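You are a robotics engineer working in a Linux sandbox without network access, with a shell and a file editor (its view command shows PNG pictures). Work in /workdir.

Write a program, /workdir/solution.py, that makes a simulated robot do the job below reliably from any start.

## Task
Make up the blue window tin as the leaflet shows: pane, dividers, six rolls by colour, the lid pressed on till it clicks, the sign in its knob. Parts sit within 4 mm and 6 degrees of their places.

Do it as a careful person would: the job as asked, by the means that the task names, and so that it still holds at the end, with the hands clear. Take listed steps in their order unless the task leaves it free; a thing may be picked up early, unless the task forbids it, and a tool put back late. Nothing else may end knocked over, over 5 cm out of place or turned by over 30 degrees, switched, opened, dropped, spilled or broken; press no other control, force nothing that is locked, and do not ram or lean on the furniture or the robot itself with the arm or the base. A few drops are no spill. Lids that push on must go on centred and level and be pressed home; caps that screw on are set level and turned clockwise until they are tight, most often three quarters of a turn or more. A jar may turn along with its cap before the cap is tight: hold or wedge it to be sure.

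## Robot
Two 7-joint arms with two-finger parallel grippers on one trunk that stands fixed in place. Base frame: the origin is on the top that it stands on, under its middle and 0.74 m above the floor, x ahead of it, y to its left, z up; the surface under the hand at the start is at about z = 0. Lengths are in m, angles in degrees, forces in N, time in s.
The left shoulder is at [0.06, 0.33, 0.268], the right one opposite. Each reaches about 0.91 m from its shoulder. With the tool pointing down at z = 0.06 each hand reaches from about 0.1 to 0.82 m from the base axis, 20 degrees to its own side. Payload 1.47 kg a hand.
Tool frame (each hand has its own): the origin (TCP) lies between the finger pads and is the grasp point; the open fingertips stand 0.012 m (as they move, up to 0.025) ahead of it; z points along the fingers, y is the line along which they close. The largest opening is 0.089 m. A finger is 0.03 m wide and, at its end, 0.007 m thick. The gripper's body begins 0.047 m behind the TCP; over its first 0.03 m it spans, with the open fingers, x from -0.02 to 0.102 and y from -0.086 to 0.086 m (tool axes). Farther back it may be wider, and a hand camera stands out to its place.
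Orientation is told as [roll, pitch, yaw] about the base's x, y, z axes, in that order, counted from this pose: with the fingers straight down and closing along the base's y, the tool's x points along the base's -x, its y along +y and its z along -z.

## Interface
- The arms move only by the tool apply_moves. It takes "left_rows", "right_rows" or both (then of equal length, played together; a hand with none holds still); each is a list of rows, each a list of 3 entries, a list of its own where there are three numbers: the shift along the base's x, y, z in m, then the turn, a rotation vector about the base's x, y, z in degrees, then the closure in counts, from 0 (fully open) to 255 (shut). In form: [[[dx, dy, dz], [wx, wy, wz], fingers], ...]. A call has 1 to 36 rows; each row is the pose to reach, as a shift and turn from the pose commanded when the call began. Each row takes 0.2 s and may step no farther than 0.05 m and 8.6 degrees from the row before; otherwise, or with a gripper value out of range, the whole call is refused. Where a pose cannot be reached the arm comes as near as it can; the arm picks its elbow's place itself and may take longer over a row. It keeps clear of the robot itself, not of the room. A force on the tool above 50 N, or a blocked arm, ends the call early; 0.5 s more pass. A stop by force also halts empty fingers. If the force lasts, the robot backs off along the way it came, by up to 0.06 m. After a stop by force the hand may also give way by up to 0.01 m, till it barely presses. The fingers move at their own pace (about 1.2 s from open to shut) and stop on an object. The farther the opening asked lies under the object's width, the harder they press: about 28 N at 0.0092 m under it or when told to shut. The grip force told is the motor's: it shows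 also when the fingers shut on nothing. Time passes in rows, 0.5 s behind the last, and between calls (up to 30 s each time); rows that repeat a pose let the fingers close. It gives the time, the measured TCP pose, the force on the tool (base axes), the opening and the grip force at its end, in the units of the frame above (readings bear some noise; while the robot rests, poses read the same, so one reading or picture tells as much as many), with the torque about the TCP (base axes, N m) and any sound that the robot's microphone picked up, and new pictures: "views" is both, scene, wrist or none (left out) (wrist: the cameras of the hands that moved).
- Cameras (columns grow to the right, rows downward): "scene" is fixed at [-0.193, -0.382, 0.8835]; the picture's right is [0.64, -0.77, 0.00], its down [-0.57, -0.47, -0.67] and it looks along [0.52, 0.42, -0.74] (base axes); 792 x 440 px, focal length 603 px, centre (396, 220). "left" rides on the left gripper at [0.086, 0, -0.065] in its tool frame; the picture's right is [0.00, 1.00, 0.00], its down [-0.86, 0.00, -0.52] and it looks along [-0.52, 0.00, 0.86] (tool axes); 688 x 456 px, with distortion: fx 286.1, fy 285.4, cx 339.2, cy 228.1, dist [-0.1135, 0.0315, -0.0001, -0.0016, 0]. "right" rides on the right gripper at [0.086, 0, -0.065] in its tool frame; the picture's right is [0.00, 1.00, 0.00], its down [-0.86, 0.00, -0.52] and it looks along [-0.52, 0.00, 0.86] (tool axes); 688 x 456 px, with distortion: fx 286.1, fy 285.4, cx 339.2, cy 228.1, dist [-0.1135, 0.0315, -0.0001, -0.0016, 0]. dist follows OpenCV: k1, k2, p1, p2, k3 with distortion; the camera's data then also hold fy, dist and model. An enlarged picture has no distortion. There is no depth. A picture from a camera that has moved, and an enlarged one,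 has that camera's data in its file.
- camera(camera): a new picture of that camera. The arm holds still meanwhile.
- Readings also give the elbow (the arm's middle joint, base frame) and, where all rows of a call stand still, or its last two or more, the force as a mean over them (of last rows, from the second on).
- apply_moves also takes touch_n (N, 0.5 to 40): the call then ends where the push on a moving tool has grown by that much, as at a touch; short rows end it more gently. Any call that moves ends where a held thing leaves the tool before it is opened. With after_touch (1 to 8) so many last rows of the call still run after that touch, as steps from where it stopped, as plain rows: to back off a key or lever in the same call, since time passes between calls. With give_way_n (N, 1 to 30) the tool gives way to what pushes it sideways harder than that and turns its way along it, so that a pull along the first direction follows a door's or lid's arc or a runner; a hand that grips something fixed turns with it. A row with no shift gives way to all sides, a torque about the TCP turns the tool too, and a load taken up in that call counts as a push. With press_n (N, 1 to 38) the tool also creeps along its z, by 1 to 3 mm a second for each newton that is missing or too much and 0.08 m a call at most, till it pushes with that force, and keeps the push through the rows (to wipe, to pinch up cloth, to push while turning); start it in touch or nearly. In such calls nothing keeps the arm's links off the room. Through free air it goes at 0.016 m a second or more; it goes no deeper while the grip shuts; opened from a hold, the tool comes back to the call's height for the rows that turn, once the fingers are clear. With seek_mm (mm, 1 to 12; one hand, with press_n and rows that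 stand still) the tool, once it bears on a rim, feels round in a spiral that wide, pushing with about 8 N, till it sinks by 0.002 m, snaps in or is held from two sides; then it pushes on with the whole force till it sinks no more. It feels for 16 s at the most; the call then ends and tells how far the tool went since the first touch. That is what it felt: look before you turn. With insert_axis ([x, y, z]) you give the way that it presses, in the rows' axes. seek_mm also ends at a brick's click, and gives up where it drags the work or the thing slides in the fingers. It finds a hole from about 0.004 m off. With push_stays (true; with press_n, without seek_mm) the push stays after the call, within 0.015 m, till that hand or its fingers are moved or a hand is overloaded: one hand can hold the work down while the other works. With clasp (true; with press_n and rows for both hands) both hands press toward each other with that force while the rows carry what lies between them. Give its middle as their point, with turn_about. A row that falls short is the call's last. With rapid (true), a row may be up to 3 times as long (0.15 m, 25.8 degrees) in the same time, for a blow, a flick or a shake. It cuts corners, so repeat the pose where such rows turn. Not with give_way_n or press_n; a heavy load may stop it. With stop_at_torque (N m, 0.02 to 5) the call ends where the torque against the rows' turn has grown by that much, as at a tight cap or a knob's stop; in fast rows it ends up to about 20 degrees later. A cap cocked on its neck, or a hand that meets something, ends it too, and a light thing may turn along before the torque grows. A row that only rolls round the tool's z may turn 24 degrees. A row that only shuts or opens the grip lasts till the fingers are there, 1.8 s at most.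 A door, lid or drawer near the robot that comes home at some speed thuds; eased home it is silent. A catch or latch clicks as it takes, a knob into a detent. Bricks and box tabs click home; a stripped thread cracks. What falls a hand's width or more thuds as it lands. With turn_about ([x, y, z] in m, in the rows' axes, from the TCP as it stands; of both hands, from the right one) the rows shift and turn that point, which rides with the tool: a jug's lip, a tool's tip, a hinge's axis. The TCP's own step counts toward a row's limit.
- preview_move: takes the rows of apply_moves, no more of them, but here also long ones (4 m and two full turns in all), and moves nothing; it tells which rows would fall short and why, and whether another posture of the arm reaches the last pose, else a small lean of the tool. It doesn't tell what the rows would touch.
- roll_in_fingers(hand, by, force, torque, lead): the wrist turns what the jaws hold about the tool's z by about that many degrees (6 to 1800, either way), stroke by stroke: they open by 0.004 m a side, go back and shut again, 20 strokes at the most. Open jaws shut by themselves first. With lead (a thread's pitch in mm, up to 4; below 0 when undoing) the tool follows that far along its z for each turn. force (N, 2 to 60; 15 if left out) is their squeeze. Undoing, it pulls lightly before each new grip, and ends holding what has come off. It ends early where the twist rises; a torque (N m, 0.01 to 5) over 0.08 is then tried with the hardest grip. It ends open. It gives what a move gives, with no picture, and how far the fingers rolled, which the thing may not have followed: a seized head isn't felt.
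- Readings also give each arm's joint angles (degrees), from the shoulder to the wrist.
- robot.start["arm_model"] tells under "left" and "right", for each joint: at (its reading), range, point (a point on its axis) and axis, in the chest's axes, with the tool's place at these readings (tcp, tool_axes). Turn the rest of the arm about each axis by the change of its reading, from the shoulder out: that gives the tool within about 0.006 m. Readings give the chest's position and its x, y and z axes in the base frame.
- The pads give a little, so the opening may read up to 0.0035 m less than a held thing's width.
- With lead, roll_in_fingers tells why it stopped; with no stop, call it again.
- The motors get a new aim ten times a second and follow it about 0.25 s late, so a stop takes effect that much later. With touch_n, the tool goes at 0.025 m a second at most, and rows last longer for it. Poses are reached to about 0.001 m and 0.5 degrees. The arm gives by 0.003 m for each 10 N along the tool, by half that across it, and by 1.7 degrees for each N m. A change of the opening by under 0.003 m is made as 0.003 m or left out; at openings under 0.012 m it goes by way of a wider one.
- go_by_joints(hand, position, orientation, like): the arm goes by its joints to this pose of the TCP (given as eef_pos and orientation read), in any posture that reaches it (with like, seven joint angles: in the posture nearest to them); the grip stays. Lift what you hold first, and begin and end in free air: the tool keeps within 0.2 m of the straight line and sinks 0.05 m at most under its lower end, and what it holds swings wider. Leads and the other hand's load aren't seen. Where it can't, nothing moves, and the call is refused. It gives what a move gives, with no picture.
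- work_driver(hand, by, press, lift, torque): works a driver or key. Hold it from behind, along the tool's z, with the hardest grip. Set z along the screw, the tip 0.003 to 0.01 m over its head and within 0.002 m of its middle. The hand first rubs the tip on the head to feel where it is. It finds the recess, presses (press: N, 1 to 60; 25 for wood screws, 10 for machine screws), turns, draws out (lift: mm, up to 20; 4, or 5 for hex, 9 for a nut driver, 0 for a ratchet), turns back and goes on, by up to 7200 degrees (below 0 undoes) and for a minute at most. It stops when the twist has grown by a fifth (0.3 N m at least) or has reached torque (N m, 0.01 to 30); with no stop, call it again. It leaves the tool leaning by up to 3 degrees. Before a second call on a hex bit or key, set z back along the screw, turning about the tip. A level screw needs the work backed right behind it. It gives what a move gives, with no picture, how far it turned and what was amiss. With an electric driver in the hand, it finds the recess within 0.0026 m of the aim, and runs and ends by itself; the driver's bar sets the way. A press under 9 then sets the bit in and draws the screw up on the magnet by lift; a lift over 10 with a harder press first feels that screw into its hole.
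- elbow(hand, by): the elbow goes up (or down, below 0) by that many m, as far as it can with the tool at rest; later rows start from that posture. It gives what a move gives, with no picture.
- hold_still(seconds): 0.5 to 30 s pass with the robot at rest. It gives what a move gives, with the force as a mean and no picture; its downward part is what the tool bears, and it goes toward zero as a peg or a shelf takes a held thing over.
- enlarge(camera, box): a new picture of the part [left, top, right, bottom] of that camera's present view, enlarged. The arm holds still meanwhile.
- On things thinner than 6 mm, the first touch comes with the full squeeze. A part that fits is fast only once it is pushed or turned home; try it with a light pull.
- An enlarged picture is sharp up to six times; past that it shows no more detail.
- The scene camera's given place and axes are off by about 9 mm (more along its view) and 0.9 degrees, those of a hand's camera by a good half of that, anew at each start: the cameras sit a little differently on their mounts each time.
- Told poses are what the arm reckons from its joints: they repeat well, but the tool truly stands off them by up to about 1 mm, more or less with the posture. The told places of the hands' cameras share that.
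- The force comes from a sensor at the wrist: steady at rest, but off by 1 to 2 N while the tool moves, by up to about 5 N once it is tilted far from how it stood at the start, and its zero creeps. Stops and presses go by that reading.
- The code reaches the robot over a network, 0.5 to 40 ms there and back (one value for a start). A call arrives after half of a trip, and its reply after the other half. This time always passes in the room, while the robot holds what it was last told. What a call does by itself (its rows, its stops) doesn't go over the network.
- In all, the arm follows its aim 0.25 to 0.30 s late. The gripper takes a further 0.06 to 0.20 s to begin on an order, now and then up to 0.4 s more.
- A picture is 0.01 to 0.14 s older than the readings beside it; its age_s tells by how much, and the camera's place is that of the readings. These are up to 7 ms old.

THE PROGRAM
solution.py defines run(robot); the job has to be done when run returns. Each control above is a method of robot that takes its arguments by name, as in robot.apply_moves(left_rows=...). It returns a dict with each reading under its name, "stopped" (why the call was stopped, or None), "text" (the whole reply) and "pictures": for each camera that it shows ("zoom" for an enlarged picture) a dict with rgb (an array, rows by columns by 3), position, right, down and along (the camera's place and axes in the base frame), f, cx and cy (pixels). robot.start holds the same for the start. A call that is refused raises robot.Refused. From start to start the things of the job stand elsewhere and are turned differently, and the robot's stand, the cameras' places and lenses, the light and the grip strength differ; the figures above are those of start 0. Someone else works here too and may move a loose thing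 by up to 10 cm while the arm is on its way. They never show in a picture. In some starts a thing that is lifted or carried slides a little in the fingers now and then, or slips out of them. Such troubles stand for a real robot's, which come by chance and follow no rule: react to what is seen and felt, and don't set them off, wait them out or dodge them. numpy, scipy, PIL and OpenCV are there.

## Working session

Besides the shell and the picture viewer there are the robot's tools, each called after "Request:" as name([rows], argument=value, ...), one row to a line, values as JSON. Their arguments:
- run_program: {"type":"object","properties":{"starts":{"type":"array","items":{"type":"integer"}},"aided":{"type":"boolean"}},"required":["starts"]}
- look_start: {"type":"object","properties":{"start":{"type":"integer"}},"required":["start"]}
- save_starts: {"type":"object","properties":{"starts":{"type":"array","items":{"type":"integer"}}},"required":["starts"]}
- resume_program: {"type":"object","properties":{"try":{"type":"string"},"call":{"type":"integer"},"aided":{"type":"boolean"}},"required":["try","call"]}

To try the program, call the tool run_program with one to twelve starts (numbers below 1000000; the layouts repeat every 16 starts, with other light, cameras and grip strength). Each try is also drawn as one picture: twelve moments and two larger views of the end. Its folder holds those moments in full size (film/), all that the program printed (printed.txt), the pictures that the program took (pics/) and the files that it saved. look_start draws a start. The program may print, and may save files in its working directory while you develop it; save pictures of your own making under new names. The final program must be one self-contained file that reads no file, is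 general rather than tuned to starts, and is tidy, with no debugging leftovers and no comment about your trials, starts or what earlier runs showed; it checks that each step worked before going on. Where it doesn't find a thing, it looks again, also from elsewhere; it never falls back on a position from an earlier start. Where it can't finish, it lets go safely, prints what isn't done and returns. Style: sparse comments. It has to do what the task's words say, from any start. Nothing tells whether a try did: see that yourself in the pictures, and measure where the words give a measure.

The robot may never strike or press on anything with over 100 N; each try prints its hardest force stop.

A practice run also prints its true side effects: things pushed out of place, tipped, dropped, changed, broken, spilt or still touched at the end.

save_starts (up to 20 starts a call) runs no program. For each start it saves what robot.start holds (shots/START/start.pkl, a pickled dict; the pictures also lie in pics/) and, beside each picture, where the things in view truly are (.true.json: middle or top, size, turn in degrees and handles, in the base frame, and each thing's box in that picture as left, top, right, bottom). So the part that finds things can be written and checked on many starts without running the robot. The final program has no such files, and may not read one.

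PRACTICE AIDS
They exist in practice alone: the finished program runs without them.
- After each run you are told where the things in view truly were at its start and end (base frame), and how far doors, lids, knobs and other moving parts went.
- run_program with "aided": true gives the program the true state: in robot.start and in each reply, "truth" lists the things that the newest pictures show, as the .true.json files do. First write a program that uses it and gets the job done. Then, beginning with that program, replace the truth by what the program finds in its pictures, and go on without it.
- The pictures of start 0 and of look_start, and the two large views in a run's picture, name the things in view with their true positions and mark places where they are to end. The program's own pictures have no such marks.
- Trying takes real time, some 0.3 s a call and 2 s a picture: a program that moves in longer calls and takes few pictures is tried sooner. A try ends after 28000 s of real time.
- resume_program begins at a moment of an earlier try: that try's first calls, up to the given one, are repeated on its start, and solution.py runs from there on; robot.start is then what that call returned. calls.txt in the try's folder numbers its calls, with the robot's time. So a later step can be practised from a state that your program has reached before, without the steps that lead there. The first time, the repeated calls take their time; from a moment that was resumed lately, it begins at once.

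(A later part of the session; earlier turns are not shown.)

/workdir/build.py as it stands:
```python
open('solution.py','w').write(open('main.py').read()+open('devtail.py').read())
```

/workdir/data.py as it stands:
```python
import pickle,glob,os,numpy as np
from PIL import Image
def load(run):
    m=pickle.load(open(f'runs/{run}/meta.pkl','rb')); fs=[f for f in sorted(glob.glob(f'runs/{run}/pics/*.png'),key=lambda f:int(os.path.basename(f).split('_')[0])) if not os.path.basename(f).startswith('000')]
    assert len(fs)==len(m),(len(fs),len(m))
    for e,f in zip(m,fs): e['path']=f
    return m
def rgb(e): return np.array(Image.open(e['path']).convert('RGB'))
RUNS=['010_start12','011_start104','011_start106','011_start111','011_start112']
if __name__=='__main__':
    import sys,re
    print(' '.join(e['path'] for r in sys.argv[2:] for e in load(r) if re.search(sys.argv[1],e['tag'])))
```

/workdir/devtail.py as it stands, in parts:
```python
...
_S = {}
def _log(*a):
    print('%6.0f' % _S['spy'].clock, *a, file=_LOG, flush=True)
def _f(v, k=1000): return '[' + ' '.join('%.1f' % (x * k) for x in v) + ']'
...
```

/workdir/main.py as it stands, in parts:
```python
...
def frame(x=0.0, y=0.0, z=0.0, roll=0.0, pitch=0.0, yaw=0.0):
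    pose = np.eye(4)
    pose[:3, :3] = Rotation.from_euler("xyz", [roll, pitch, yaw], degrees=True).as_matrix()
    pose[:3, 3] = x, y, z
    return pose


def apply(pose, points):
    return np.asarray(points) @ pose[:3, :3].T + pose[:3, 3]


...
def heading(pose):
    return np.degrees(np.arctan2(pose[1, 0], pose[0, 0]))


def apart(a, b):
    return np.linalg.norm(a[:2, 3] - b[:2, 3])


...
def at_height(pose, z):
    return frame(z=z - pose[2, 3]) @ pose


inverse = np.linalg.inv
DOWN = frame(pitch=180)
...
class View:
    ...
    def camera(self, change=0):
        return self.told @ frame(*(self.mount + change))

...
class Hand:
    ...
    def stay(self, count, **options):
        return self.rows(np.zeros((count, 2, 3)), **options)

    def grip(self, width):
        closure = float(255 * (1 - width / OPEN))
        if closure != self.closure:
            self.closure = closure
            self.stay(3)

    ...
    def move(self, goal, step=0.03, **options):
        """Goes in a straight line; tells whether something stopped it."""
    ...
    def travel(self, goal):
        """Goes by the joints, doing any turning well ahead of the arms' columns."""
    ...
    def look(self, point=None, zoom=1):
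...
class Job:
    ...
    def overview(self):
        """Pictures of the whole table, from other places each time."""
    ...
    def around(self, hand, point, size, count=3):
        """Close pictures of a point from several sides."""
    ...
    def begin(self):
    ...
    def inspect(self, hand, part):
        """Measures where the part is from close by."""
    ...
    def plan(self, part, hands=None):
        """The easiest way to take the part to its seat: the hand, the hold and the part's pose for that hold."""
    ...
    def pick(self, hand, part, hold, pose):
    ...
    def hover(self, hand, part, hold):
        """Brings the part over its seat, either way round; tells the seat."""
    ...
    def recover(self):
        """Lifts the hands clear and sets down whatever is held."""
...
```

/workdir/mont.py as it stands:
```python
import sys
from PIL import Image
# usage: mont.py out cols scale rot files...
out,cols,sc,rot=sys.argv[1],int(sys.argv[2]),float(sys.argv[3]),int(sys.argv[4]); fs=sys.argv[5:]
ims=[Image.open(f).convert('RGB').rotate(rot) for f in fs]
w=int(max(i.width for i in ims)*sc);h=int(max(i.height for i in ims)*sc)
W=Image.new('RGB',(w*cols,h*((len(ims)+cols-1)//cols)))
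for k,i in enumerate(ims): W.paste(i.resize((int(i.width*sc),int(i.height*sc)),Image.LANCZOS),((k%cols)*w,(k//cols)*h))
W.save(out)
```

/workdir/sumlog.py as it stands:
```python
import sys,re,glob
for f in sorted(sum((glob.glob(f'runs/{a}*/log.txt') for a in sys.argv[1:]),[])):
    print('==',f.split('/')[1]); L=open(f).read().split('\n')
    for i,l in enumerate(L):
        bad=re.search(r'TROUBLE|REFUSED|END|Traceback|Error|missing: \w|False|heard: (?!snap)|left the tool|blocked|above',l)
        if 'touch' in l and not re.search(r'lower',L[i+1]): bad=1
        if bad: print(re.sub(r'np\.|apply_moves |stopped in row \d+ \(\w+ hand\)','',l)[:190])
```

```bash
cd /workdir && cp main.py main_v2.py
python3 sumlog.py 017 | cut -c1-170 | awk '/^==/{n=0} {n++; if(n<9 || /END/) print}'; grep -h "find_parts" runs/017*/log.txt | cut -c1-150 | head -8; grep "inspect:sign" runs/017_start214/log.txt | head -3; grep "inspect:pink" runs/017_start217/log.txt | head -4
```

```text
== 017_start214
  1060   #582 right [247.9 -301.0 240.0] F [0.6, -0.9, 1.4] w 0.0 heard: thud | : the held thing left the tool
  1060 TROUBLE #582 pick:lid the lid has slipped out [1.0]
  1233   #691 go_by_joints left [222.4 219.1 262.6] F [-1.4, -0.8, 0.0] w 0.0 heard: thud | stopped (left hand): the held thing left the tool
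  1233 TROUBLE #691 set_in:sign the sign has slipped out []
  1288   #728 left [207.2 262.3 78.4] F [-0.3, 0.9, 2.3] w 0.022 : touch
  1288 TROUBLE #728 pick:sign the fingers met something beside the sign [0.57]
  1345   #767 left [207.8 262.2 78.8] F [0.5, 1.0, 1.9] w 0.022 : touch
  1651 END mem 368 [('lid', 2), ('sign', 8)]
== 017_start215
  1194   #626 left [265.1 474.7 189.9] F [0.5, 0.2, -0.4] w 0.0 : the held thing left the tool
  1194 TROUBLE #626 pick:sign the sign has slipped out [0.6]
  1229 TROUBLE #651 inspect:sign the sign is not where it was [0.12]
  1267 find_parts #678 mem 375 rack [364.4 492.4 0.0][0.0 0.0 10.2] tray [332.6 -109.5 0.0][0.0 0.0 -2.3] missing: sign
  1285 check:sign #688 False [0.19, 0.19, 0.25, 0.27, 0.29, 0.36] False 
  1323 find_parts #715 mem 388 rack [365.4 490.2 0.0][0.0 0.0 10.1] tray [333.5 -106.7 0.0][0.0 0.0 177.8] missing: sign
  1350 check:sign #727 False [0.15, 0.15, 0.17, 0.24, 0.35, 0.3] False 
  1584 END mem 390 [('sign', 8)]
== 017_start216
   666   REFUSED #353 go_by_joints left [ 0.176 -0.178  0.24 ] [ -0.  -0. 102.] it found no way there; nothing moved
   666   REFUSED #354 go_by_joints left [ 0.176 -0.178  0.24 ] [ -0.  -0. 102.] it found no way there; nothing moved
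   666   REFUSED #355 go_by_joints left [ 0.176 -0.178  0.24 ] [ -0.  -0. 102.] it found no way there; nothing moved
   666 TROUBLE #355 set_in:white_roll there is no way to the white roll's seat []
  1332 END mem 368 [('white roll', 2)]
== 017_start217
    48   REFUSED #35 go_by_joints left [ 0.291 -0.239  0.337] [  0.  -0. 128.] it found no way there; nothing moved
   700   #376 right [483.8 -248.4 240.6] F [0.5, -0.2, 0.0] w 0.04 heard: thud | : the held thing left the tool
   700 TROUBLE #376 pick:pink_roll the pink roll has slipped out [0.78]
   733 TROUBLE #399 inspect:pink_roll the pink roll is not where it was [0.15]
   936   #513 right [353.5 -175.5 96.4] F [0.7, -0.1, 3.3] w 0.06 : touch
   936 TROUBLE #513 pick:pink_roll the fingers met something beside the pink roll [0.77]
   999   #547 right [353.0 -175.5 96.3] F [0.8, 0.1, 3.4] w 0.06 : touch
  1378 END mem 373 [('pink roll', 3), ('pink roll', 8), ('green roll', 0), ('green roll', 0), ('lid', 0), ('sign', 0)]
== 017_start219
  1318 END mem 356 []
== 017_start221
  1165 END mem 357 []
    89 find_parts #62 mem 368 rack [303.9 297.5 0.0][0.0 0.0 9.1] tray [446.4 -313.4 0.0][0.0 0.0 93.9] missing: 
    78 find_parts #55 mem 355 rack [366.1 490.4 0.0][0.0 0.0 10.6] tray [382.3 -72.2 0.0][0.0 0.0 87.7] missing: 
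  1267 find_parts #678 mem 375 rack [364.4 492.4 0.0][0.0 0.0 10.2] tray [332.6 -109.5 0.0][0.0 0.0 -2.3] missing: sign
  1323 find_parts #715 mem 388 rack [365.4 490.2 0.0][0.0 0.0 10.1] tray [333.5 -106.7 0.0][0.0 0.0 177.8] missing: sign
  1383 find_parts #752 mem 388 rack [365.3 490.1 0.0][0.0 0.0 10.2] tray [333.0 -107.1 0.0][0.0 0.0 -2.4] missing: sign
  1438 find_parts #789 mem 388 rack [364.6 492.6 0.0][0.0 0.0 10.2] tray [332.6 -109.5 0.0][0.0 0.0 -2.2] missing: sign
  1500 find_parts #826 mem 390 rack [365.5 490.2 0.0][0.0 0.0 10.1] tray [333.6 -106.6 0.0][0.0 0.0 177.8] missing: sign
  1555 find_parts #863 mem 390 rack [365.4 489.7 0.0][0.0 0.0 10.2] tray [333.1 -107.0 0.0][0.0 0.0 -2.3] missing: sign
  1209 inspect:sign #679 left [0.64] [202.7 281.9 4.5][2.0 -0.3 99.2] vs truth [-0.0 0.3 -4.1] tilt 0
  1271 inspect:sign #720 left [0.77] [206.0 270.2 8.6][0.0 0.0 99.0] vs truth [0.2 0.0 0.1] tilt 0
  1327 inspect:sign #759 left [0.82] [206.1 270.3 8.2][0.0 0.0 99.2] vs truth [0.3 -0.1 -0.3] tilt 0
   680 inspect:pink_roll #367 right [0.84] [484.3 -248.2 48.4][0.0 0.0 0.0] vs truth [0.3 0.8 -0.6] tilt 0
   733 TROUBLE #399 inspect:pink_roll the pink roll is not where it was [0.15]
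   809 inspect:pink_roll #447 right [0.87] [410.4 -524.8 56.6][0.0 0.0 0.0] vs truth [0.4 0.2 -0.4] tilt 0
   921 inspect:pink_roll #507 right [0.79] [349.3 -176.3 24.2][-180.0 88.9 -79.1] vs truth [0.8 -0.4 0.7] tilt 90
```

```bash
cd /workdir && cat > pic.py <<'E'
import data,sys
# pic.py run n0-n1 ... : paths of the pictures taken in those calls
a=sys.argv[1:]; out=[]
for run,r in zip(a[::2],a[1::2]):
    lo,hi=map(int,(r+'-'+r).split('-')[:2]); out+=[e['path'] for e in data.load(run) if lo<=e['n']<=hi]
print(' '.join(out))
E
python3 mont.py v/a.png 3 0.75 0 $(python3 pic.py 017_start214 715-728 017_start215 643-651 017_start217 503-513); sed -n '578,584p;686,692p' runs/017_start214/calls.txt; sed -n '372,377p' runs/017_start217/calls.txt; sed -n 623,627p runs/017_start215/calls.txt; ls runs/017_start214/pics | head -12
```

```text
578 1050.7 s camera
579 1055.9 s apply_moves
580 1057.9 s apply_moves
581 1058.6 s apply_moves
582 1060.5 s apply_moves
583 1062.9 s apply_moves
584 1064.0 s go_by_joints
686 1222.0 s camera
687 1227.2 s apply_moves
688 1229.0 s apply_moves
689 1229.8 s apply_moves
690 1231.5 s apply_moves
691 1232.7 s go_by_joints
692 1235.2 s apply_moves
372 696.2 s apply_moves
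373 697.9 s apply_moves
374 698.7 s apply_moves
375 700.3 s apply_moves
376 702.4 s apply_moves
377 705.5 s go_by_joints
623 1190.5 s apply_moves
624 1192.3 s apply_moves
625 1193.0 s apply_moves
626 1194.5 s apply_moves
627 1196.1 s apply_moves
000_left.json
000_left.png
000_right.json
000_right.png
000_scene.json
000_scene.png
005_right.json
005_right.png
008_right.json
008_right.png
012_right.json
012_right.png
```

View /workdir/v/a.png

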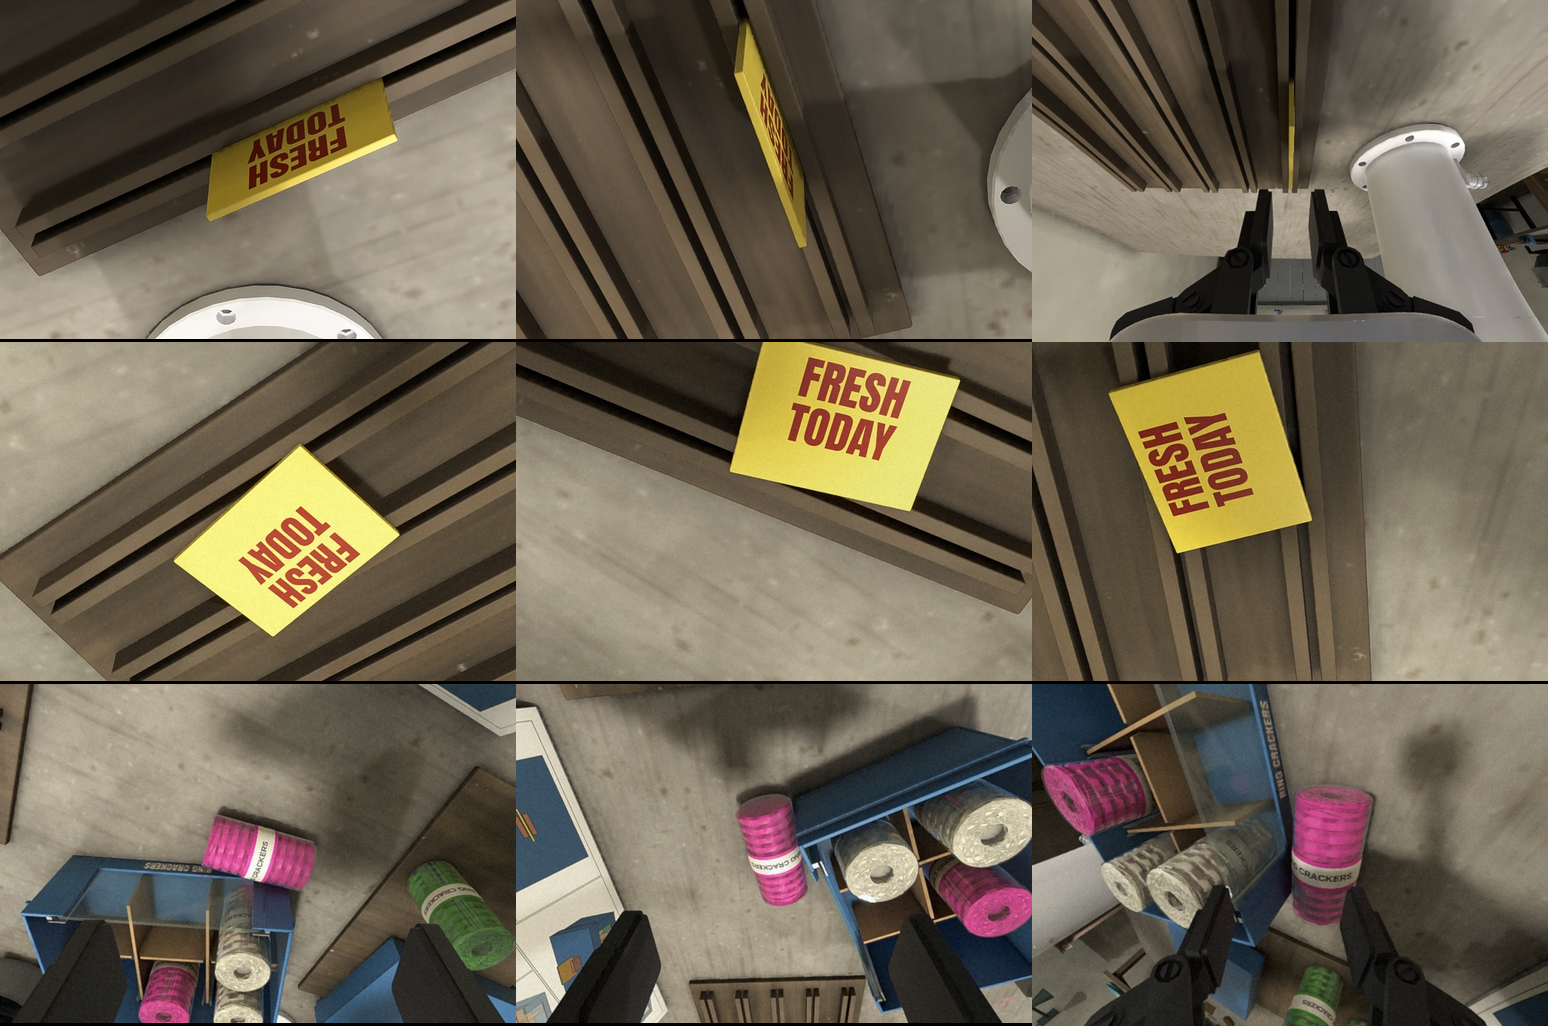

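```bash
cd /workdir && sed -n '/inspect:sign #679/,$p' runs/017_start214/log.txt | grep -v "check\|review" | cut -c1-170 | head -22; python3 - <<'E'
import data
for e in data.load('017_start214'):
    if e['n'] in (686,727,766): print(e['n'],{k[5:]:v for k,v in e['state'].items() if k.startswith('left')})
E
cat > solution.py <<'E'
import numpy as np
def run(robot):
    for i in range(9):
        d = 0.03 if i==0 else 0.002
        n = 15 if i==0 else 2
        r=robot.apply_moves(left_rows=[[[0,0,-d*(k+1)/n],[0,0,0],192] for k in range(n)],touch_n=8)
        h=robot.hold_still(seconds=0.5)
        print(h['left_eef_pos'],h['left_wrist_force'],h['left_torque'],h['left_joint angles'],r['stopped'])
        if r['stopped']: break
    robot.camera(camera='left'); robot.camera(camera='scene'); robot.camera(camera='right')
E
```

```text
  1209 inspect:sign #679 left [0.64] [202.7 281.9 4.5][2.0 -0.3 99.2] vs truth [-0.0 0.3 -4.1] tilt 0
  1232 pick:sign #690 left [0.66] tilt 25 0.0028
  1233   #691 go_by_joints left [222.4 219.1 262.6] F [-1.4, -0.8, 0.0] w 0.0 heard: thud | stopped (left hand): the held thing left the tool
  1233 TROUBLE #691 set_in:sign the sign has slipped out []
  1233 recover #691 
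  1271 inspect:sign #720 left [0.77] [206.0 270.2 8.6][0.0 0.0 99.0] vs truth [0.2 0.0 0.1] tilt 0
  1288   #728 apply_moves left [207.2 262.3 78.4] F [-0.3, 0.9, 2.3] w 0.022 stopped in row 22 (left hand): touch
  1288 TROUBLE #728 pick:sign the fingers met something beside the sign [0.57]
  1291 recover #730 
  1327 inspect:sign #759 left [0.82] [206.1 270.3 8.2][0.0 0.0 99.2] vs truth [0.3 -0.1 -0.3] tilt 0
  1345   #767 apply_moves left [207.8 262.2 78.8] F [0.5, 1.0, 1.9] w 0.022 stopped in row 21 (left hand): touch
  1345 TROUBLE #767 pick:sign the fingers met something beside the sign [0.7]
  1348 recover #769 
  1386 inspect:sign #798 left [0.76] [206.2 270.1 8.2][0.0 0.0 99.2] vs truth [0.1 -0.2 -0.3] tilt 0
  1404   #806 apply_moves left [207.9 262.3 77.4] F [-0.1, 2.1, 2.7] w 0.0216 stopped in row 23 (left hand): touch
  1404 TROUBLE #806 pick:sign the fingers met something beside the sign [0.88]
  1407 recover #808 
  1444 inspect:sign #837 left [0.7] [205.6 270.5 7.6][0.0 0.0 99.2] vs truth [0.5 0.3 -0.9] tilt 0
  1462   #845 apply_moves left [206.6 262.5 76.9] F [-0.5, 1.4, 3.2] w 0.0216 stopped in row 23 (left hand): touch
  1462 TROUBLE #845 pick:sign the fingers met something beside the sign [0.79]
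  1466 recover #847 
  1506 inspect:sign #876 left [0.81] [206.2 270.4 8.2][0.0 0.0 99.2] vs truth [0.4 -0.2 -0.3] tilt 0
686 {'eef_pos': [0.206, 0.2748, 0.1116], 'orientation': [2.1, -25.2, 98.5], 'wrist_force': [0.1, 0.3, 1.0], 'mean force': [0.1, 0.14, 0.93], 'torque': [-0.11, 0.01, 0.01], 'width': 0.022, 'gripper_force': 0.1, 'joint angles': [42.8, -40.3, -1.7, 170.4, -16.1, 71.8, -31.3], 'elbow': [-0.049, 0.433, 0.5251]}
727 {'eef_pos': [0.2066, 0.2629, 0.1162], 'orientation': [-0.1, -25.0, 98.9], 'wrist_force': [0.2, 0.2, 1.2], 'mean force': [0.23, 0.31, 0.95], 'torque': [-0.13, 0.02, 0.02], 'width': 0.022, 'gripper_force': 0.0, 'joint angles': [45.4, -40.2, -0.7, 169.6, -15.8, 71.8, -28.4], 'elbow': [-0.044, 0.4371, 0.5261]}
766 {'eef_pos': [0.2065, 0.2634, 0.1155], 'orientation': [-0.2, -25.1, 99.4], 'wrist_force': [0.2, 0.3, 1.1], 'mean force': [0.3, 0.25, 0.88], 'torque': [-0.13, 0.03, 0.02], 'width': 0.022, 'gripper_force': 0.1, 'joint angles': [45.3, -39.9, -0.7, 169.6, -15.8, 71.7, -28.0], 'elbow': [-0.0427, 0.435, 0.5269]}
```

Request:
resume_program(try="017_start214", call=727)

```text
start 214: the program ran to its end; ended at 1304 s after 21 calls; force stops 0; side effects: st lid is still touched; picture: runs/018_start214/film.png
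truly, at the start (base frame, m): blue window tin middle [0.221, 0.012, 0.045], turned -73.0 degrees; window pane middle [0.402, 0.314, 0.05], turned -81.0 degrees; long divider middle [0.353, 0.306, 0.036], turned -81.0 degrees; short divider middle [0.259, 0.26, 0.036], turned -81.0 degrees; short divider middle [0.299, 0.327, 0.036], turned -81.0 degrees; yellow sign middle [0.205, 0.282, 0.036], turned -81.0 degrees; white cracker roll middle [0.384, -0.284, 0.057], turned -73.0 degrees; white cracker roll middle [0.475, -0.358, 0.057], turned -33.0 degrees; pink cracker roll middle [0.394, -0.368, 0.057], turned -33.0 degrees; pink cracker roll middle [0.455, -0.19, 0.057], turned -113.0 degrees; green cracker roll middle [0.374, -0.199, 0.057], turned -113.0 degrees; green cracker roll middle [0.465, -0.274, 0.057], turned -73.0 degrees; blue tin lid middle [0.248, -0.308, 0.038], turned 94.0 degrees; roll board middle [0.332, -0.29, 0.004], turned -83.0 degrees; cracker tin leaflet middle [0.579, 0.051, 0.133], turned -85.0 degrees; slotted board middle [0.304, 0.298, 0.011], turned -81.0 degrees
truly, at the end (base frame, m): blue window tin middle [0.222, 0.012, 0.045], turned -73.0 degrees; window pane middle [0.152, -0.009, 0.046], turned -73.0 degrees; short divider middle [0.234, -0.022, 0.032], turned 17.0 degrees; short divider middle [0.213, 0.048, 0.032], turned 17.0 degrees; yellow sign middle [0.206, 0.27, 0.036], turned -81.0 degrees; blue tin lid middle [0.22, 0.012, 0.108], turned 107.0 degrees; slotted board middle [0.302, 0.298, 0.011], turned -81.0 degrees; roll board middle [0.332, -0.29, 0.004], turned -83.0 degrees; cracker tin leaflet middle [0.579, 0.051, 0.133], turned -85.0 degrees
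[0.2069, 0.2629, 0.0859] [0.6, -0.1, 0.8] [-0.07, 0.09, 0.04] [44.6, -34.5, -0.8, 172.1, -17.1, 63.7, -26.5] None
[0.207, 0.2627, 0.0835] [0.3, 0.5, 0.8] [-0.14, 0.04, 0.02] [44.6, -33.9, -0.8, 172.3, -17.2, 63.1, -26.4] None
[0.2072, 0.2625, 0.0819] [0.0, 0.2, 0.9] [-0.12, 0.01, 0.01] [44.5, -33.4, -0.8, 172.4, -17.3, 62.5, -26.2] None
[0.2077, 0.2634, 0.0797] [0.1, 0.6, 1.4] [-0.21, 0.03, 0.01] [44.3, -33.2, -0.9, 172.6, -17.6, 61.9, -26.3] None
[0.2072, 0.2632, 0.0786] [0.6, 0.5, 2.8] [-0.35, -0.02, 0.08] [44.2, -33.4, -1.1, 172.9, -17.5, 61.4, -26.3] None
[0.2076, 0.2626, 0.0774] [-0.1, 2.2, 4.6] [-0.66, -0.11, 0.03] [44.2, -33.5, -1.2, 173.2, -17.6, 60.8, -26.4] None
[0.2079, 0.2624, 0.0763] [-0.1, 1.0, 6.3] [-0.82, -0.14, 0.0] [44.1, -33.7, -1.3, 173.5, -17.7, 60.3, -26.5] None
[0.2081, 0.2616, 0.0745] [-0.6, 1.6, 8.4] [-1.12, -0.24, -0.04] [43.9, -33.9, -1.5, 173.9, -17.8, 59.5, -26.7] None
[0.2085, 0.261, 0.0725] [-0.5, 3.3, 10.7] [-1.48, -0.28, 0.0] [43.8, -34.0, -1.8, 174.3, -17.8, 58.6, -26.8] None
```

```bash
cd /workdir
cat > droptail.py <<'E'

def _work(self):
    rnd = np.random.default_rng(int(abs(self.hands[0].pose[:3, 3].sum()) * 1e5))
    self.begin()
    R, L = self.hands
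    self.shorts.sort(key=lambda p: apart(p.pose, self.long.pose))
    chosen = rnd.integers(4)
    for k, part in enumerate([self.pane, self.long, *self.shorts, self.sign]):
        if part.pose is None or chosen < k < 4: continue
        for attempt in range(4):
            try:
                self.inspect(L, part)
                _, hold, pose = self.plan(part, [L])
                self.pick(L, part, hold, pose)
                if k < chosen:
                    x, y = ((self.tin.pose[0, 3] + 0.21, self.tin.pose[1, 3]), (0.25, self.rack.pose[1, 3] + 0.22), (0.48, self.rack.pose[1, 3] + 0.22))[k]
                    L.travel(frame(x, y, 0.17, yaw=180 + rnd.uniform(-30, 30)) @ DOWN)
                else:
                    L.move(frame(*rnd.normal(0, 0.0025, 2), rnd.uniform(-0.07, 0)) @ L.aim)
                L.load = None; L.grip(0.012); L.stay(8)
                p = at_height(L.pose, 0.02)[:3, 3]
                _S['spy'].tag.append('fallen:%d:%d' % (k, attempt)); self.around(L, p, 0.25); _S['spy'].tag.pop()
                t = min([t for t in _S['spy'].truth if part.name in t['name']], key=lambda t: np.linalg.norm(t['centre'] - p))
                _log('DROP', k, 'rack' if k >= chosen else 'table', part.name, _f(apply(inverse(part.pose), t['centre'])), t['tilt'], t['foot_top_z'], round((t['yaw'] - heading(part.pose) + 90) % 180 - 90))
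                if t['tilt'] > 5: part.pose = None; break
            except (Trouble, ValueError) as e:
                self.recover(); part.pose = None; break
    for k in rnd.permutation(6)[:2]:
        part = self.rolls[k]
        try:
            self.inspect(R, part)
            _, hold, pose = self.plan(part, [R])
            self.pick(R, part, hold, pose)
            R.load = None; R.grip(0.056); R.stay(30)
            R.look()
        except (Trouble, TypeError): self.recover()
    _S['spy'].tag.append('last'); self.overview()
Job.work = _work
E
cat main.py devtail.py droptail.py > solution.py
```

```text
(no output)
```

Request:
run_program(starts=[300,301,302,303,304,305,306,307], aided=true)

```text
start 300: the program ran to its end; ended at 441 s after 264 calls; force stops 0; side effects: none; picture: runs/019_start300/film.png
truly, at the start (base frame, m): blue window tin middle [0.273, 0.016, 0.045], turned 166.0 degrees; window pane middle [0.413, 0.335, 0.05], turned -86.0 degrees; long divider middle [0.363, 0.332, 0.036], turned -86.0 degrees; short divider middle [0.265, 0.296, 0.036], turned -86.0 degrees; short divider middle [0.311, 0.359, 0.036], turned -86.0 degrees; yellow sign middle [0.213, 0.322, 0.036], turned -86.0 degrees; white cracker roll middle [0.403, -0.309, 0.057], turned -168.0 degrees; white cracker roll middle [0.524, -0.447, 0.025], turned 2.0 degrees; pink cracker roll middle [0.431, -0.476, 0.025], turned -2.0 degrees; pink cracker roll middle [0.491, -0.141, 0.057], turned 100.0 degrees; green cracker roll middle [0.413, -0.198, 0.057], turned -137.0 degrees; green cracker roll middle [0.522, -0.221, 0.057], turned 59.0 degrees; blue tin lid middle [0.239, -0.245, 0.036], turned 104.0 degrees; roll board middle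 [0.37, -0.266, 0.004], turned -84.0 degrees; cracker tin leaflet middle [0.605, 0.071, 0.133], turned -84.0 degrees; slotted board middle [0.313, 0.329, 0.011], turned -86.0 degrees
truly, at the end (base frame, m): blue window tin middle [0.273, 0.016, 0.045], turned 166.0 degrees; window pane middle [0.468, -0.002, 0.002], turned -81.0 degrees; long divider middle [0.237, 0.516, 0.006], turned -23.0 degrees; short divider middle [0.263, 0.295, 0.036], turned -86.0 degrees; short divider middle [0.287, 0.356, 0.032], turned -86.0 degrees; yellow sign middle [0.213, 0.321, 0.036], turned -86.0 degrees; white cracker roll middle [0.403, -0.309, 0.057], turned -168.0 degrees; white cracker roll middle [0.524, -0.447, 0.025], turned 2.0 degrees; pink cracker roll middle [0.431, -0.467, 0.025], turned -2.0 degrees; pink cracker roll middle [0.491, -0.141, 0.057], turned 100.0 degrees; green cracker roll middle [0.415, -0.193, 0.057], turned -138.0 degrees; green cracker roll middle [0.522, -0.221, 0.057], turned 59.0 degrees; blue tin lid middle [0.239, -0.245, 0.036], turned 104.0 degrees; slotted board middle [0.313, 0.329, 0.011], turned -86.0 degrees; roll board middle [0.37, -0.266, 0.004], turned -84.0 degrees
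Not done: pane, long divider, short divider, short divider, white roll, white roll, pink roll, pink roll, green roll, green roll, lid, sign

start 301: the program ran to its end; ended at 376 s after 226 calls; force stops 0; side effects: none; picture: runs/019_start301/film.png
truly, at the start (base frame, m): blue window tin middle [0.336, 0.185, 0.045], turned 28.0 degrees; window pane middle [0.518, 0.472, 0.05], turned -87.0 degrees; long divider middle [0.468, 0.469, 0.036], turned -87.0 degrees; short divider middle [0.37, 0.434, 0.036], turned -87.0 degrees; short divider middle [0.417, 0.497, 0.036], turned -87.0 degrees; yellow sign middle [0.318, 0.462, 0.036], turned -87.0 degrees; white cracker roll middle [0.394, -0.13, 0.057], turned -88.0 degrees; white cracker roll middle [0.46, -0.339, 0.025], turned -12.0 degrees; pink cracker roll middle [0.383, -0.214, 0.057], turned -48.0 degrees; pink cracker roll middle [0.487, -0.056, 0.057], turned -128.0 degrees; green cracker roll middle [0.406, -0.046, 0.057], turned -128.0 degrees; green cracker roll middle [0.491, -0.148, 0.057], turned -72.0 degrees; blue tin lid middle [0.244, -0.149, 0.037], turned -95.0 degrees; roll board middle [0.343, -0.123, 0.004], turned -98.0 degrees; slotted board middle [0.418, 0.467, 0.011], turned -87.0 degrees; cracker tin leaflet middle [0.65, 0.145, 0.133], turned -96.0 degrees
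truly, at the end (base frame, m): blue window tin middle [0.332, 0.183, 0.045], turned 27.0 degrees; window pane middle [0.509, 0.213, 0.002], turned 100.0 degrees; long divider middle [0.495, 0.473, 0.024], turned -87.0 degrees; short divider middle [0.369, 0.434, 0.036], turned -87.0 degrees; short divider middle [0.416, 0.497, 0.036], turned -87.0 degrees; yellow sign middle [0.286, 0.462, 0.013], turned -86.0 degrees; white cracker roll middle [0.394, -0.13, 0.057], turned -88.0 degrees; white cracker roll middle [0.46, -0.339, 0.025], turned -12.0 degrees; pink cracker roll middle [0.383, -0.215, 0.057], turned -48.0 degrees; pink cracker roll middle [0.487, -0.056, 0.057], turned -128.0 degrees; green cracker roll middle [0.406, -0.046, 0.057], turned -128.0 degrees; green cracker roll middle [0.49, -0.148, 0.057], turned -72.0 degrees; blue tin lid middle [0.244, -0.149, 0.037], turned -95.0 degrees; roll board middle [0.343, -0.123, 0.004], turned -98.0 degrees; slotted board middle [0.417, 0.467, 0.011], turned -87.0 degrees
Not done: pane, long divider, short divider, short divider, white roll, white roll, pink roll, pink roll, green roll, green roll, lid, sign

start 302: the program ran to its end; ended at 630 s after 369 calls; force stops 0; side effects: none; picture: runs/019_start302/film.png
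truly, at the start (base frame, m): blue window tin middle [0.25, 0.144, 0.045], turned -175.0 degrees; window pane middle [0.452, 0.444, 0.05], turned -94.0 degrees; long divider middle [0.402, 0.447, 0.036], turned -94.0 degrees; short divider middle [0.3, 0.424, 0.036], turned -94.0 degrees; short divider middle [0.354, 0.48, 0.036], turned -94.0 degrees; yellow sign middle [0.252, 0.457, 0.036], turned -94.0 degrees; white cracker roll middle [0.394, -0.136, 0.057], turned -79.0 degrees; white cracker roll middle [0.477, -0.22, 0.057], turned -39.0 degrees; pink cracker roll middle [0.395, -0.221, 0.057], turned -39.0 degrees; pink cracker roll middle [0.475, -0.05, 0.057], turned -119.0 degrees; green cracker roll middle [0.393, -0.051, 0.057], turned -119.0 degrees; green cracker roll middle [0.476, -0.135, 0.057], turned -79.0 degrees; blue tin lid middle [0.216, -0.148, 0.038], turned 173.0 degrees; roll board middle [0.342, -0.137, 0.004], turned -89.0 degrees; cracker tin leaflet middle [0.612, 0.185, 0.133], turned -90.0 degrees; slotted board middle [0.352, 0.451, 0.011], turned -94.0 degrees
truly, at the end (base frame, m): blue window tin middle [0.25, 0.144, 0.045], turned -175.0 degrees; window pane middle [0.425, 0.141, 0.002], turned 111.0 degrees; long divider middle [0.254, 0.638, 0.002], turned -172.0 degrees; short divider middle [0.274, 0.418, 0.024], turned -93.0 degrees; short divider middle [0.48, 0.67, 0.028], turned -153.0 degrees; yellow sign middle [0.206, 0.457, 0.006], turned -90.0 degrees; white cracker roll middle [0.394, -0.136, 0.057], turned -79.0 degrees; white cracker roll middle [0.477, -0.22, 0.057], turned -39.0 degrees; pink cracker roll middle [0.391, -0.216, 0.057], turned -32.0 degrees; pink cracker roll middle [0.475, -0.05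, 0.057], turned -119.0 degrees; green cracker roll middle [0.326, 0.006, 0.03], turned -133.0 degrees; green cracker roll middle [0.476, -0.135, 0.057], turned -79.0 degrees; blue tin lid middle [0.216, -0.148, 0.038], turned 173.0 degrees; slotted board middle [0.352, 0.45, 0.011], turned -93.0 degrees; roll board middle [0.342, -0.137, 0.004], turned -89.0 degrees
Not done: pane, long divider, short divider, short divider, white roll, white roll, pink roll, pink roll, green roll, green roll, lid, sign

start 303: the program ran to its end; ended at 419 s after 253 calls; force stops 0; side effects: none; picture: runs/019_start303/film.png
truly, at the start (base frame, m): blue window tin middle [0.269, 0.061, 0.045], turned -170.0 degrees; window pane middle [0.494, 0.342, 0.05], turned -82.0 degrees; long divider middle [0.445, 0.334, 0.036], turned -82.0 degrees; short divider middle [0.35, 0.29, 0.036], turned -82.0 degrees; short divider middle [0.391, 0.357, 0.036], turned -82.0 degrees; yellow sign middle [0.296, 0.312, 0.036], turned -82.0 degrees; white cracker roll middle [0.433, -0.271, 0.057], turned -80.0 degrees; white cracker roll middle [0.544, -0.379, 0.057], turned -52.0 degrees; pink cracker roll middle [0.433, -0.356, 0.057], turned -40.0 degrees; pink cracker roll middle [0.509, -0.07, 0.025], turned 1.0 degrees; green cracker roll middle [0.438, -0.199, 0.057], turned -175.0 degrees; green cracker roll middle [0.515, -0.27, 0.057], turned -80.0 degrees; blue tin lid middle [0.301, -0.271, 0.038], turned -90.0 degrees; roll board middle [0.381, -0.271, 0.004], turned -90.0 degrees; cracker tin leaflet middle [0.65, 0.04, 0.133], turned -90.0 degrees; slotted board middle [0.395, 0.327, 0.011], turned -82.0 degrees
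truly, at the end (base frame, m): blue window tin middle [0.268, 0.061, 0.045], turned -170.0 degrees; window pane middle [0.466, 0.121, 0.002], turned -3.0 degrees; long divider middle [0.419, 0.329, 0.032], turned -81.0 degrees; short divider middle [0.349, 0.29, 0.036], turned -81.0 degrees; short divider middle [0.387, 0.356, 0.036], turned -81.0 degrees; yellow sign middle [0.299, 0.313, 0.05], turned -81.0 degrees; white cracker roll middle [0.433, -0.271, 0.057], turned -80.0 degrees; white cracker roll middle [0.544, -0.379, 0.057], turned -52.0 degrees; pink cracker roll middle [0.433, -0.356, 0.057], turned -40.0 degrees; pink cracker roll middle [0.509, -0.07, 0.025], turned 1.0 degrees; green cracker roll middle [0.438, -0.199, 0.057], turned -179.0 degrees; green cracker roll middle [0.515, -0.274, 0.057], turned -75.0 degrees; blue tin lid middle [0.301, -0.271, 0.038], turned -90.0 degrees; roll board middle [0.381, -0.271, 0.004], turned -90.0 degrees; slotted board middle [0.393, 0.327, 0.011], turned -81.0 degrees
Not done: pane, long divider, short divider, short divider, white roll, white roll, pink roll, pink roll, green roll, green roll, lid, sign

start 304: the program ran to its end; ended at 390 s after 229 calls; force stops 0; side effects: st pink was dropped, not set down; st pink was dropped, not set down; st pane was dropped, not set down; picture: runs/019_start304/film.png
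truly, at the start (base frame, m): blue window tin middle [0.314, 0.148, 0.045], turned 152.0 degrees; window pane middle [0.493, 0.438, 0.05], turned -92.0 degrees; long divider middle [0.443, 0.44, 0.036], turned -92.0 degrees; short divider middle [0.342, 0.415, 0.036], turned -92.0 degrees; short divider middle [0.394, 0.473, 0.036], turned -92.0 degrees; yellow sign middle [0.293, 0.447, 0.036], turned -92.0 degrees; white cracker roll middle [0.386, -0.199, 0.057], turned 97.0 degrees; white cracker roll middle [0.458, -0.265, 0.057], turned 120.0 degrees; pink cracker roll middle [0.356, -0.355, 0.025], turned 174.0 degrees; pink cracker roll middle [0.471, -0.074, 0.057], turned -126.0 degrees; green cracker roll middle [0.379, -0.058, 0.057], turned 79.0 degrees; green cracker roll middle [0.462, -0.158, 0.057], turned -86.0 degrees; blue tin lid middle [0.209, -0.136, 0.038], turned 88.0 degrees; roll board middle [0.329, -0.145, 0.004], turned -96.0 degrees; cracker tin leaflet middle [0.628, 0.136, 0.133], turned -96.0 degrees; slotted board middle [0.393, 0.443, 0.011], turned -92.0 degrees
truly, at the end (base frame, m): blue window tin middle [0.314, 0.148, 0.045], turned 152.0 degrees; window pane middle [0.461, 0.439, 0.048], turned -92.0 degrees; long divider middle [0.44, 0.441, 0.036], turned -92.0 degrees; short divider middle [0.343, 0.415, 0.036], turned -92.0 degrees; short divider middle [0.393, 0.473, 0.036], turned -92.0 degrees; yellow sign middle [0.316, 0.45, 0.031], turned -92.0 degrees; white cracker roll middle [0.386, -0.199, 0.057], turned 97.0 degrees; white cracker roll middle [0.458, -0.265, 0.057], turned 120.0 degrees; pink cracker roll middle [0.35, -0.387, 0.025], turned 168.0 degrees; pink cracker roll middle [0.47, -0.073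, 0.057], turned -133.0 degrees; green cracker roll middle [0.379, -0.058, 0.057], turned 79.0 degrees; green cracker roll middle [0.462, -0.158, 0.057], turned -86.0 degrees; blue tin lid middle [0.209, -0.136, 0.038], turned 88.0 degrees; roll board middle [0.329, -0.145, 0.004], turned -96.0 degrees; slotted board middle [0.392, 0.443, 0.011], turned -92.0 degrees
Not done: pane, long divider, short divider, short divider, white roll, white roll, pink roll, pink roll, green roll, green roll, lid, sign

start 305: the program ran to its end; ended at 480 s after 298 calls; force stops 0; side effects: st pane was dropped, not set down; st white was dropped, not set down; st green was dropped, not set down; picture: runs/019_start305/film.png
truly, at the start (base frame, m): blue window tin middle [0.264, 0.015, 0.045], turned 14.0 degrees; window pane middle [0.479, 0.307, 0.05], turned -84.0 degrees; long divider middle [0.429, 0.302, 0.036], turned -84.0 degrees; short divider middle [0.333, 0.261, 0.036], turned -84.0 degrees; short divider middle [0.376, 0.326, 0.036], turned -84.0 degrees; yellow sign middle [0.28, 0.286, 0.036], turned -84.0 degrees; white cracker roll middle [0.422, -0.288, 0.057], turned -80.0 degrees; white cracker roll middle [0.528, -0.405, 0.057], turned -15.0 degrees; pink cracker roll middle [0.441, -0.407, 0.057], turned 144.0 degrees; pink cracker roll middle [0.504, -0.203, 0.057], turned -120.0 degrees; green cracker roll middle [0.422, -0.203, 0.057], turned -120.0 degrees; green cracker roll middle [0.504, -0.288, 0.057], turned -80.0 degrees; blue tin lid middle [0.29, -0.288, 0.038], turned -90.0 degrees; roll board middle [0.37, -0.288, 0.004], turned -90.0 degrees; cracker tin leaflet middle [0.637, 0.026, 0.133], turned -89.0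 degrees; slotted board middle [0.38, 0.296, 0.011], turned -84.0 degrees
truly, at the end (base frame, m): blue window tin middle [0.259, 0.013, 0.045], turned 13.0 degrees; window pane middle [0.461, 0.025, 0.013], turned 21.0 degrees; long divider middle [0.25, 0.515, 0.028], turned -23.0 degrees; short divider middle [0.328, 0.261, 0.036], turned -84.0 degrees; short divider middle [0.348, 0.326, 0.032], turned -84.0 degrees; yellow sign middle [0.298, 0.286, 0.036], turned -84.0 degrees; white cracker roll middle [0.421, -0.289, 0.057], turned -75.0 degrees; white cracker roll middle [0.528, -0.405, 0.057], turned -15.0 degrees; pink cracker roll middle [0.441, -0.407, 0.057], turned 144.0 degrees; pink cracker roll middle [0.504, -0.203, 0.057], turned -120.0 degrees; green cracker roll middle [0.422, -0.203, 0.057], turned -120.0 degrees; green cracker roll middle [0.503, -0.289, 0.057], turned -75.0 degrees; blue tin lid middle [0.29, -0.288, 0.038], turned -90.0 degrees; roll board middle [0.37, -0.288, 0.004], turned -90.0 degrees; slotted board middle [0.376, 0.296, 0.011], turned -84.0 degrees
Not done: pane, long divider, short divider, short divider, white roll, white roll, pink roll, pink roll, green roll, green roll, lid, sign

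start 306: the program ran to its end; ended at 391 s after 243 calls; force stops 0; side effects: none; picture: runs/019_start306/film.png
truly, at the start (base frame, m): blue window tin middle [0.214, 0.095, 0.045], turned 8.0 degrees; window pane middle [0.422, 0.351, 0.05], turned -92.0 degrees; long divider middle [0.372, 0.354, 0.036], turned -92.0 degrees; short divider middle [0.271, 0.328, 0.036], turned -92.0 degrees; short divider middle [0.323, 0.386, 0.036], turned -92.0 degrees; yellow sign middle [0.222, 0.36, 0.036], turned -92.0 degrees; white cracker roll middle [0.398, -0.251, 0.057], turned -78.0 degrees; white cracker roll middle [0.484, -0.332, 0.057], turned -38.0 degrees; pink cracker roll middle [0.402, -0.336, 0.057], turned -38.0 degrees; pink cracker roll middle [0.477, -0.162, 0.057], turned -118.0 degrees; green cracker roll middle [0.395, -0.166, 0.057], turned -118.0 degrees; green cracker roll middle [0.48, -0.247, 0.057], turned -78.0 degrees; blue tin lid middle [0.238, -0.22, 0.037], turned 90.0 degrees; roll board middle [0.346, -0.253, 0.004], turned -88.0 degrees; cracker tin leaflet middle [0.61, 0.082, 0.133], turned -86.0 degrees; slotted board middle [0.322, 0.356, 0.011], turned -92.0 degrees
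truly, at the end (base frame, m): blue window tin middle [0.214, 0.095, 0.045], turned 8.0 degrees; window pane middle [0.476, 0.353, 0.018], turned -95.0 degrees; long divider middle [0.372, 0.354, 0.036], turned -93.0 degrees; short divider middle [0.271, 0.328, 0.036], turned -93.0 degrees; short divider middle [0.323, 0.386, 0.036], turned -93.0 degrees; yellow sign middle [0.192, 0.36, 0.013], turned -93.0 degrees; white cracker roll middle [0.398, -0.25, 0.057], turned -82.0 degrees; white cracker roll middle [0.484, -0.332, 0.057], turned -38.0 degrees; pink cracker roll middle [0.402, -0.336, 0.057], turned -38.0 degrees; pink cracker roll middle [0.477, -0.162, 0.057], turned -118.0 degrees; green cracker roll middle [0.395, -0.166, 0.057], turned -118.0 degrees; green cracker roll middle [0.48, -0.248, 0.057], turned -82.0 degrees; blue tin lid middle [0.238, -0.22, 0.037], turned 90.0 degrees; roll board middle [0.346, -0.253, 0.004], turned -88.0 degrees; slotted board middle [0.322, 0.356, 0.011], turned -93.0 degrees
Not done: pane, long divider, short divider, short divider, white roll, white roll, pink roll, pink roll, green roll, green roll, lid, sign

start 307: the program ran to its end; ended at 365 s after 230 calls; force stops 0; side effects: none; picture: runs/019_start307/film.png
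truly, at the start (base frame, m): blue window tin middle [0.225, 0.0, 0.045], turned -155.0 degrees; window pane middle [0.433, 0.293, 0.05], turned -85.0 degrees; long divider middle [0.384, 0.288, 0.036], turned -85.0 degrees; short divider middle [0.287, 0.249, 0.036], turned -85.0 degrees; short divider middle [0.331, 0.313, 0.036], turned -85.0 degrees; yellow sign middle [0.234, 0.274, 0.036], turned -85.0 degrees; white cracker roll middle [0.41, -0.309, 0.057], turned -65.0 degrees; white cracker roll middle [0.512, -0.37, 0.057], turned -25.0 degrees; pink cracker roll middle [0.432, -0.391, 0.057], turned -25.0 degrees; pink cracker roll middle [0.496, -0.099, 0.049], turned 6.0 degrees; green cracker roll middle [0.388, -0.227, 0.057], turned -105.0 degrees; green cracker roll middle [0.489, -0.287, 0.057], turned -65.0 degrees; blue tin lid middle [0.283, -0.343, 0.038], turned -75.0 degrees; roll board middle [0.36, -0.322, 0.004], turned -75.0 degrees; cracker tin leaflet middle [0.612, 0.076, 0.133], turned -83.0 degrees; slotted board middle [0.334, 0.283, 0.011], turned -85.0 degrees
truly, at the end (base frame, m): blue window tin middle [0.222, -0.002, 0.045], turned -155.0 degrees; window pane middle [0.428, 0.049, 0.002], turned 2.0 degrees; long divider middle [0.383, 0.288, 0.036], turned -84.0 degrees; short divider middle [0.288, 0.249, 0.036], turned -84.0 degrees; short divider middle [0.33, 0.313, 0.036], turned -84.0 degrees; yellow sign middle [0.258, 0.275, 0.031], turned -84.0 degrees; white cracker roll middle [0.41, -0.309, 0.057], turned -65.0 degrees; white cracker roll middle [0.479, -0.367, 0.057], turned -29.0 degrees; pink cracker roll middle [0.432, -0.391, 0.057], turned -25.0 degrees; pink cracker roll middle [0.496, -0.099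, 0.049], turned 6.0 degrees; green cracker roll middle [0.388, -0.227, 0.057], turned -100.0 degrees; green cracker roll middle [0.489, -0.287, 0.057], turned -65.0 degrees; blue tin lid middle [0.283, -0.343, 0.038], turned -75.0 degrees; roll board middle [0.36, -0.322, 0.004], turned -75.0 degrees; slotted board middle [0.333, 0.283, 0.011], turned -84.0 degrees
Not done: pane, long divider, short divider, short divider, white roll, white roll, pink roll, pink roll, green roll, green roll, lid, sign
```

```bash
cd /workdir && python3 build.py; for f in runs/019*/log.txt; do echo $f; grep "DROP\|TROUBLE\|missing: [a-z]" $f | cut -c8-130; done; python3 - <<'E'
import data,glob,os
fs=[]
for r in sorted(glob.glob('runs/019*')):
    m=data.load(r[5:]); last={}
    for e in m:
        if e['tag'].startswith('fallen'): last.setdefault(e['tag'][:8],{}).setdefault(e['tag'],[]).append(e['path'])
    for k,v in last.items(): fs.append(list(v.values())[-1][0])
os.system('python3 mont.py v/a.png 5 0.5 0 '+' '.join(fs))
E
```

```text
runs/019_start300/log.txt
DROP 0 table pane [-340.8 -30.0 -5.6] 90 [0.0, 0.003] 5
DROP 1 table long divider [191.8 112.3 -1.9] 87 [0.0, 0.011] 62
DROP 2 rack short divider [-1.1 25.6 24.1] 70 [0.021, 0.043] 0
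TROUBLE #187 pick:sign the sign has slipped out [0.88]
runs/019_start301/log.txt
DROP 0 table pane [-258.4 22.0 -6.2] 90 [0.0, 0.003] 7
DROP 1 rack long divider [2.3 -27.0 15.0] 90 [0.022, 0.025] 0
DROP 4 rack sign [1.9 31.3 3.9] 115 [0.0, 0.027] 1
runs/019_start302/log.txt
DROP 0 table pane [-305.7 10.1 -6.1] 90 [0.0, 0.003] 24
DROP 1 table long divider [182.0 159.1 -6.3] 90 [0.0, 0.003] -79
DROP 2 table short divider [195.9 -115.4 19.9] 1 [0.0, 0.056] -60
TROUBLE #179 pick:short_divider the short divider is not rightly in the fingers [0.48]
DROP 3 rack short divider [-1.7 0.7 28.0] 0 [0.008, 0.064] -1
DROP 3 rack short divider [-5.4 24.6 24.4] 69 [0.021, 0.043] 0
DROP 4 rack sign [-1.2 46.1 1.5] 99 [0.0, 0.012] 3
runs/019_start303/log.txt
DROP 0 table pane [-214.5 60.9 -5.6] 90 [0.0, 0.003] 78
DROP 1 rack long divider [-2.2 25.2 23.3] 70 [0.021, 0.043] 0
DROP 4 rack sign [0.4 -2.6 44.3] 0 [0.022, 0.077] 0
TROUBLE #177 pick:sign the sign seems to have been moved [0.39]
runs/019_start304/log.txt
DROP 0 rack pane [-1.6 -0.4 42.9] 0 [0.008, 0.092] 0
DROP 0 rack pane [0.1 30.4 40.8] 50 [0.02, 0.076] 0
DROP 4 rack sign [4.0 -23.6 23.9] 72 [0.021, 0.041] 0
runs/019_start305/log.txt
DROP 0 table pane [-278.0 48.0 5.0] 75 [0.0, 0.026] -75
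DROP 1 table long divider [231.5 153.8 20.0] 0 [0.0, 0.056] 61
TROUBLE #149 pick:long_divider the long divider is not rightly in the fingers [0.42]
DROP 2 rack short divider [3.1 25.0 24.2] 70 [0.021, 0.042] 0
DROP 4 rack sign [-1.5 -20.6 28.2] 57 [0.02, 0.052] 0
runs/019_start306/log.txt
DROP 0 rack pane [0.9 -3.9 55.9] 0 [0.022, 0.106] -1
DROP 0 rack pane [0.5 -50.7 13.0] 87 [0.008, 0.028] -3
DROP 4 rack sign [-1.4 30.9 6.0] 116 [0.0, 0.027] -1
runs/019_start307/log.txt
DROP 0 table pane [-241.6 28.2 -5.9] 90 [0.0, 0.003] 86
TROUBLE #115 pick:long_divider the long divider has slipped out [0.93]
DROP 4 rack sign [-0.9 -24.1 23.1] 72 [0.021, 0.04] 0
TROUBLE #178 pick:white_roll the white roll is not rightly in the fingers [0.42]
```

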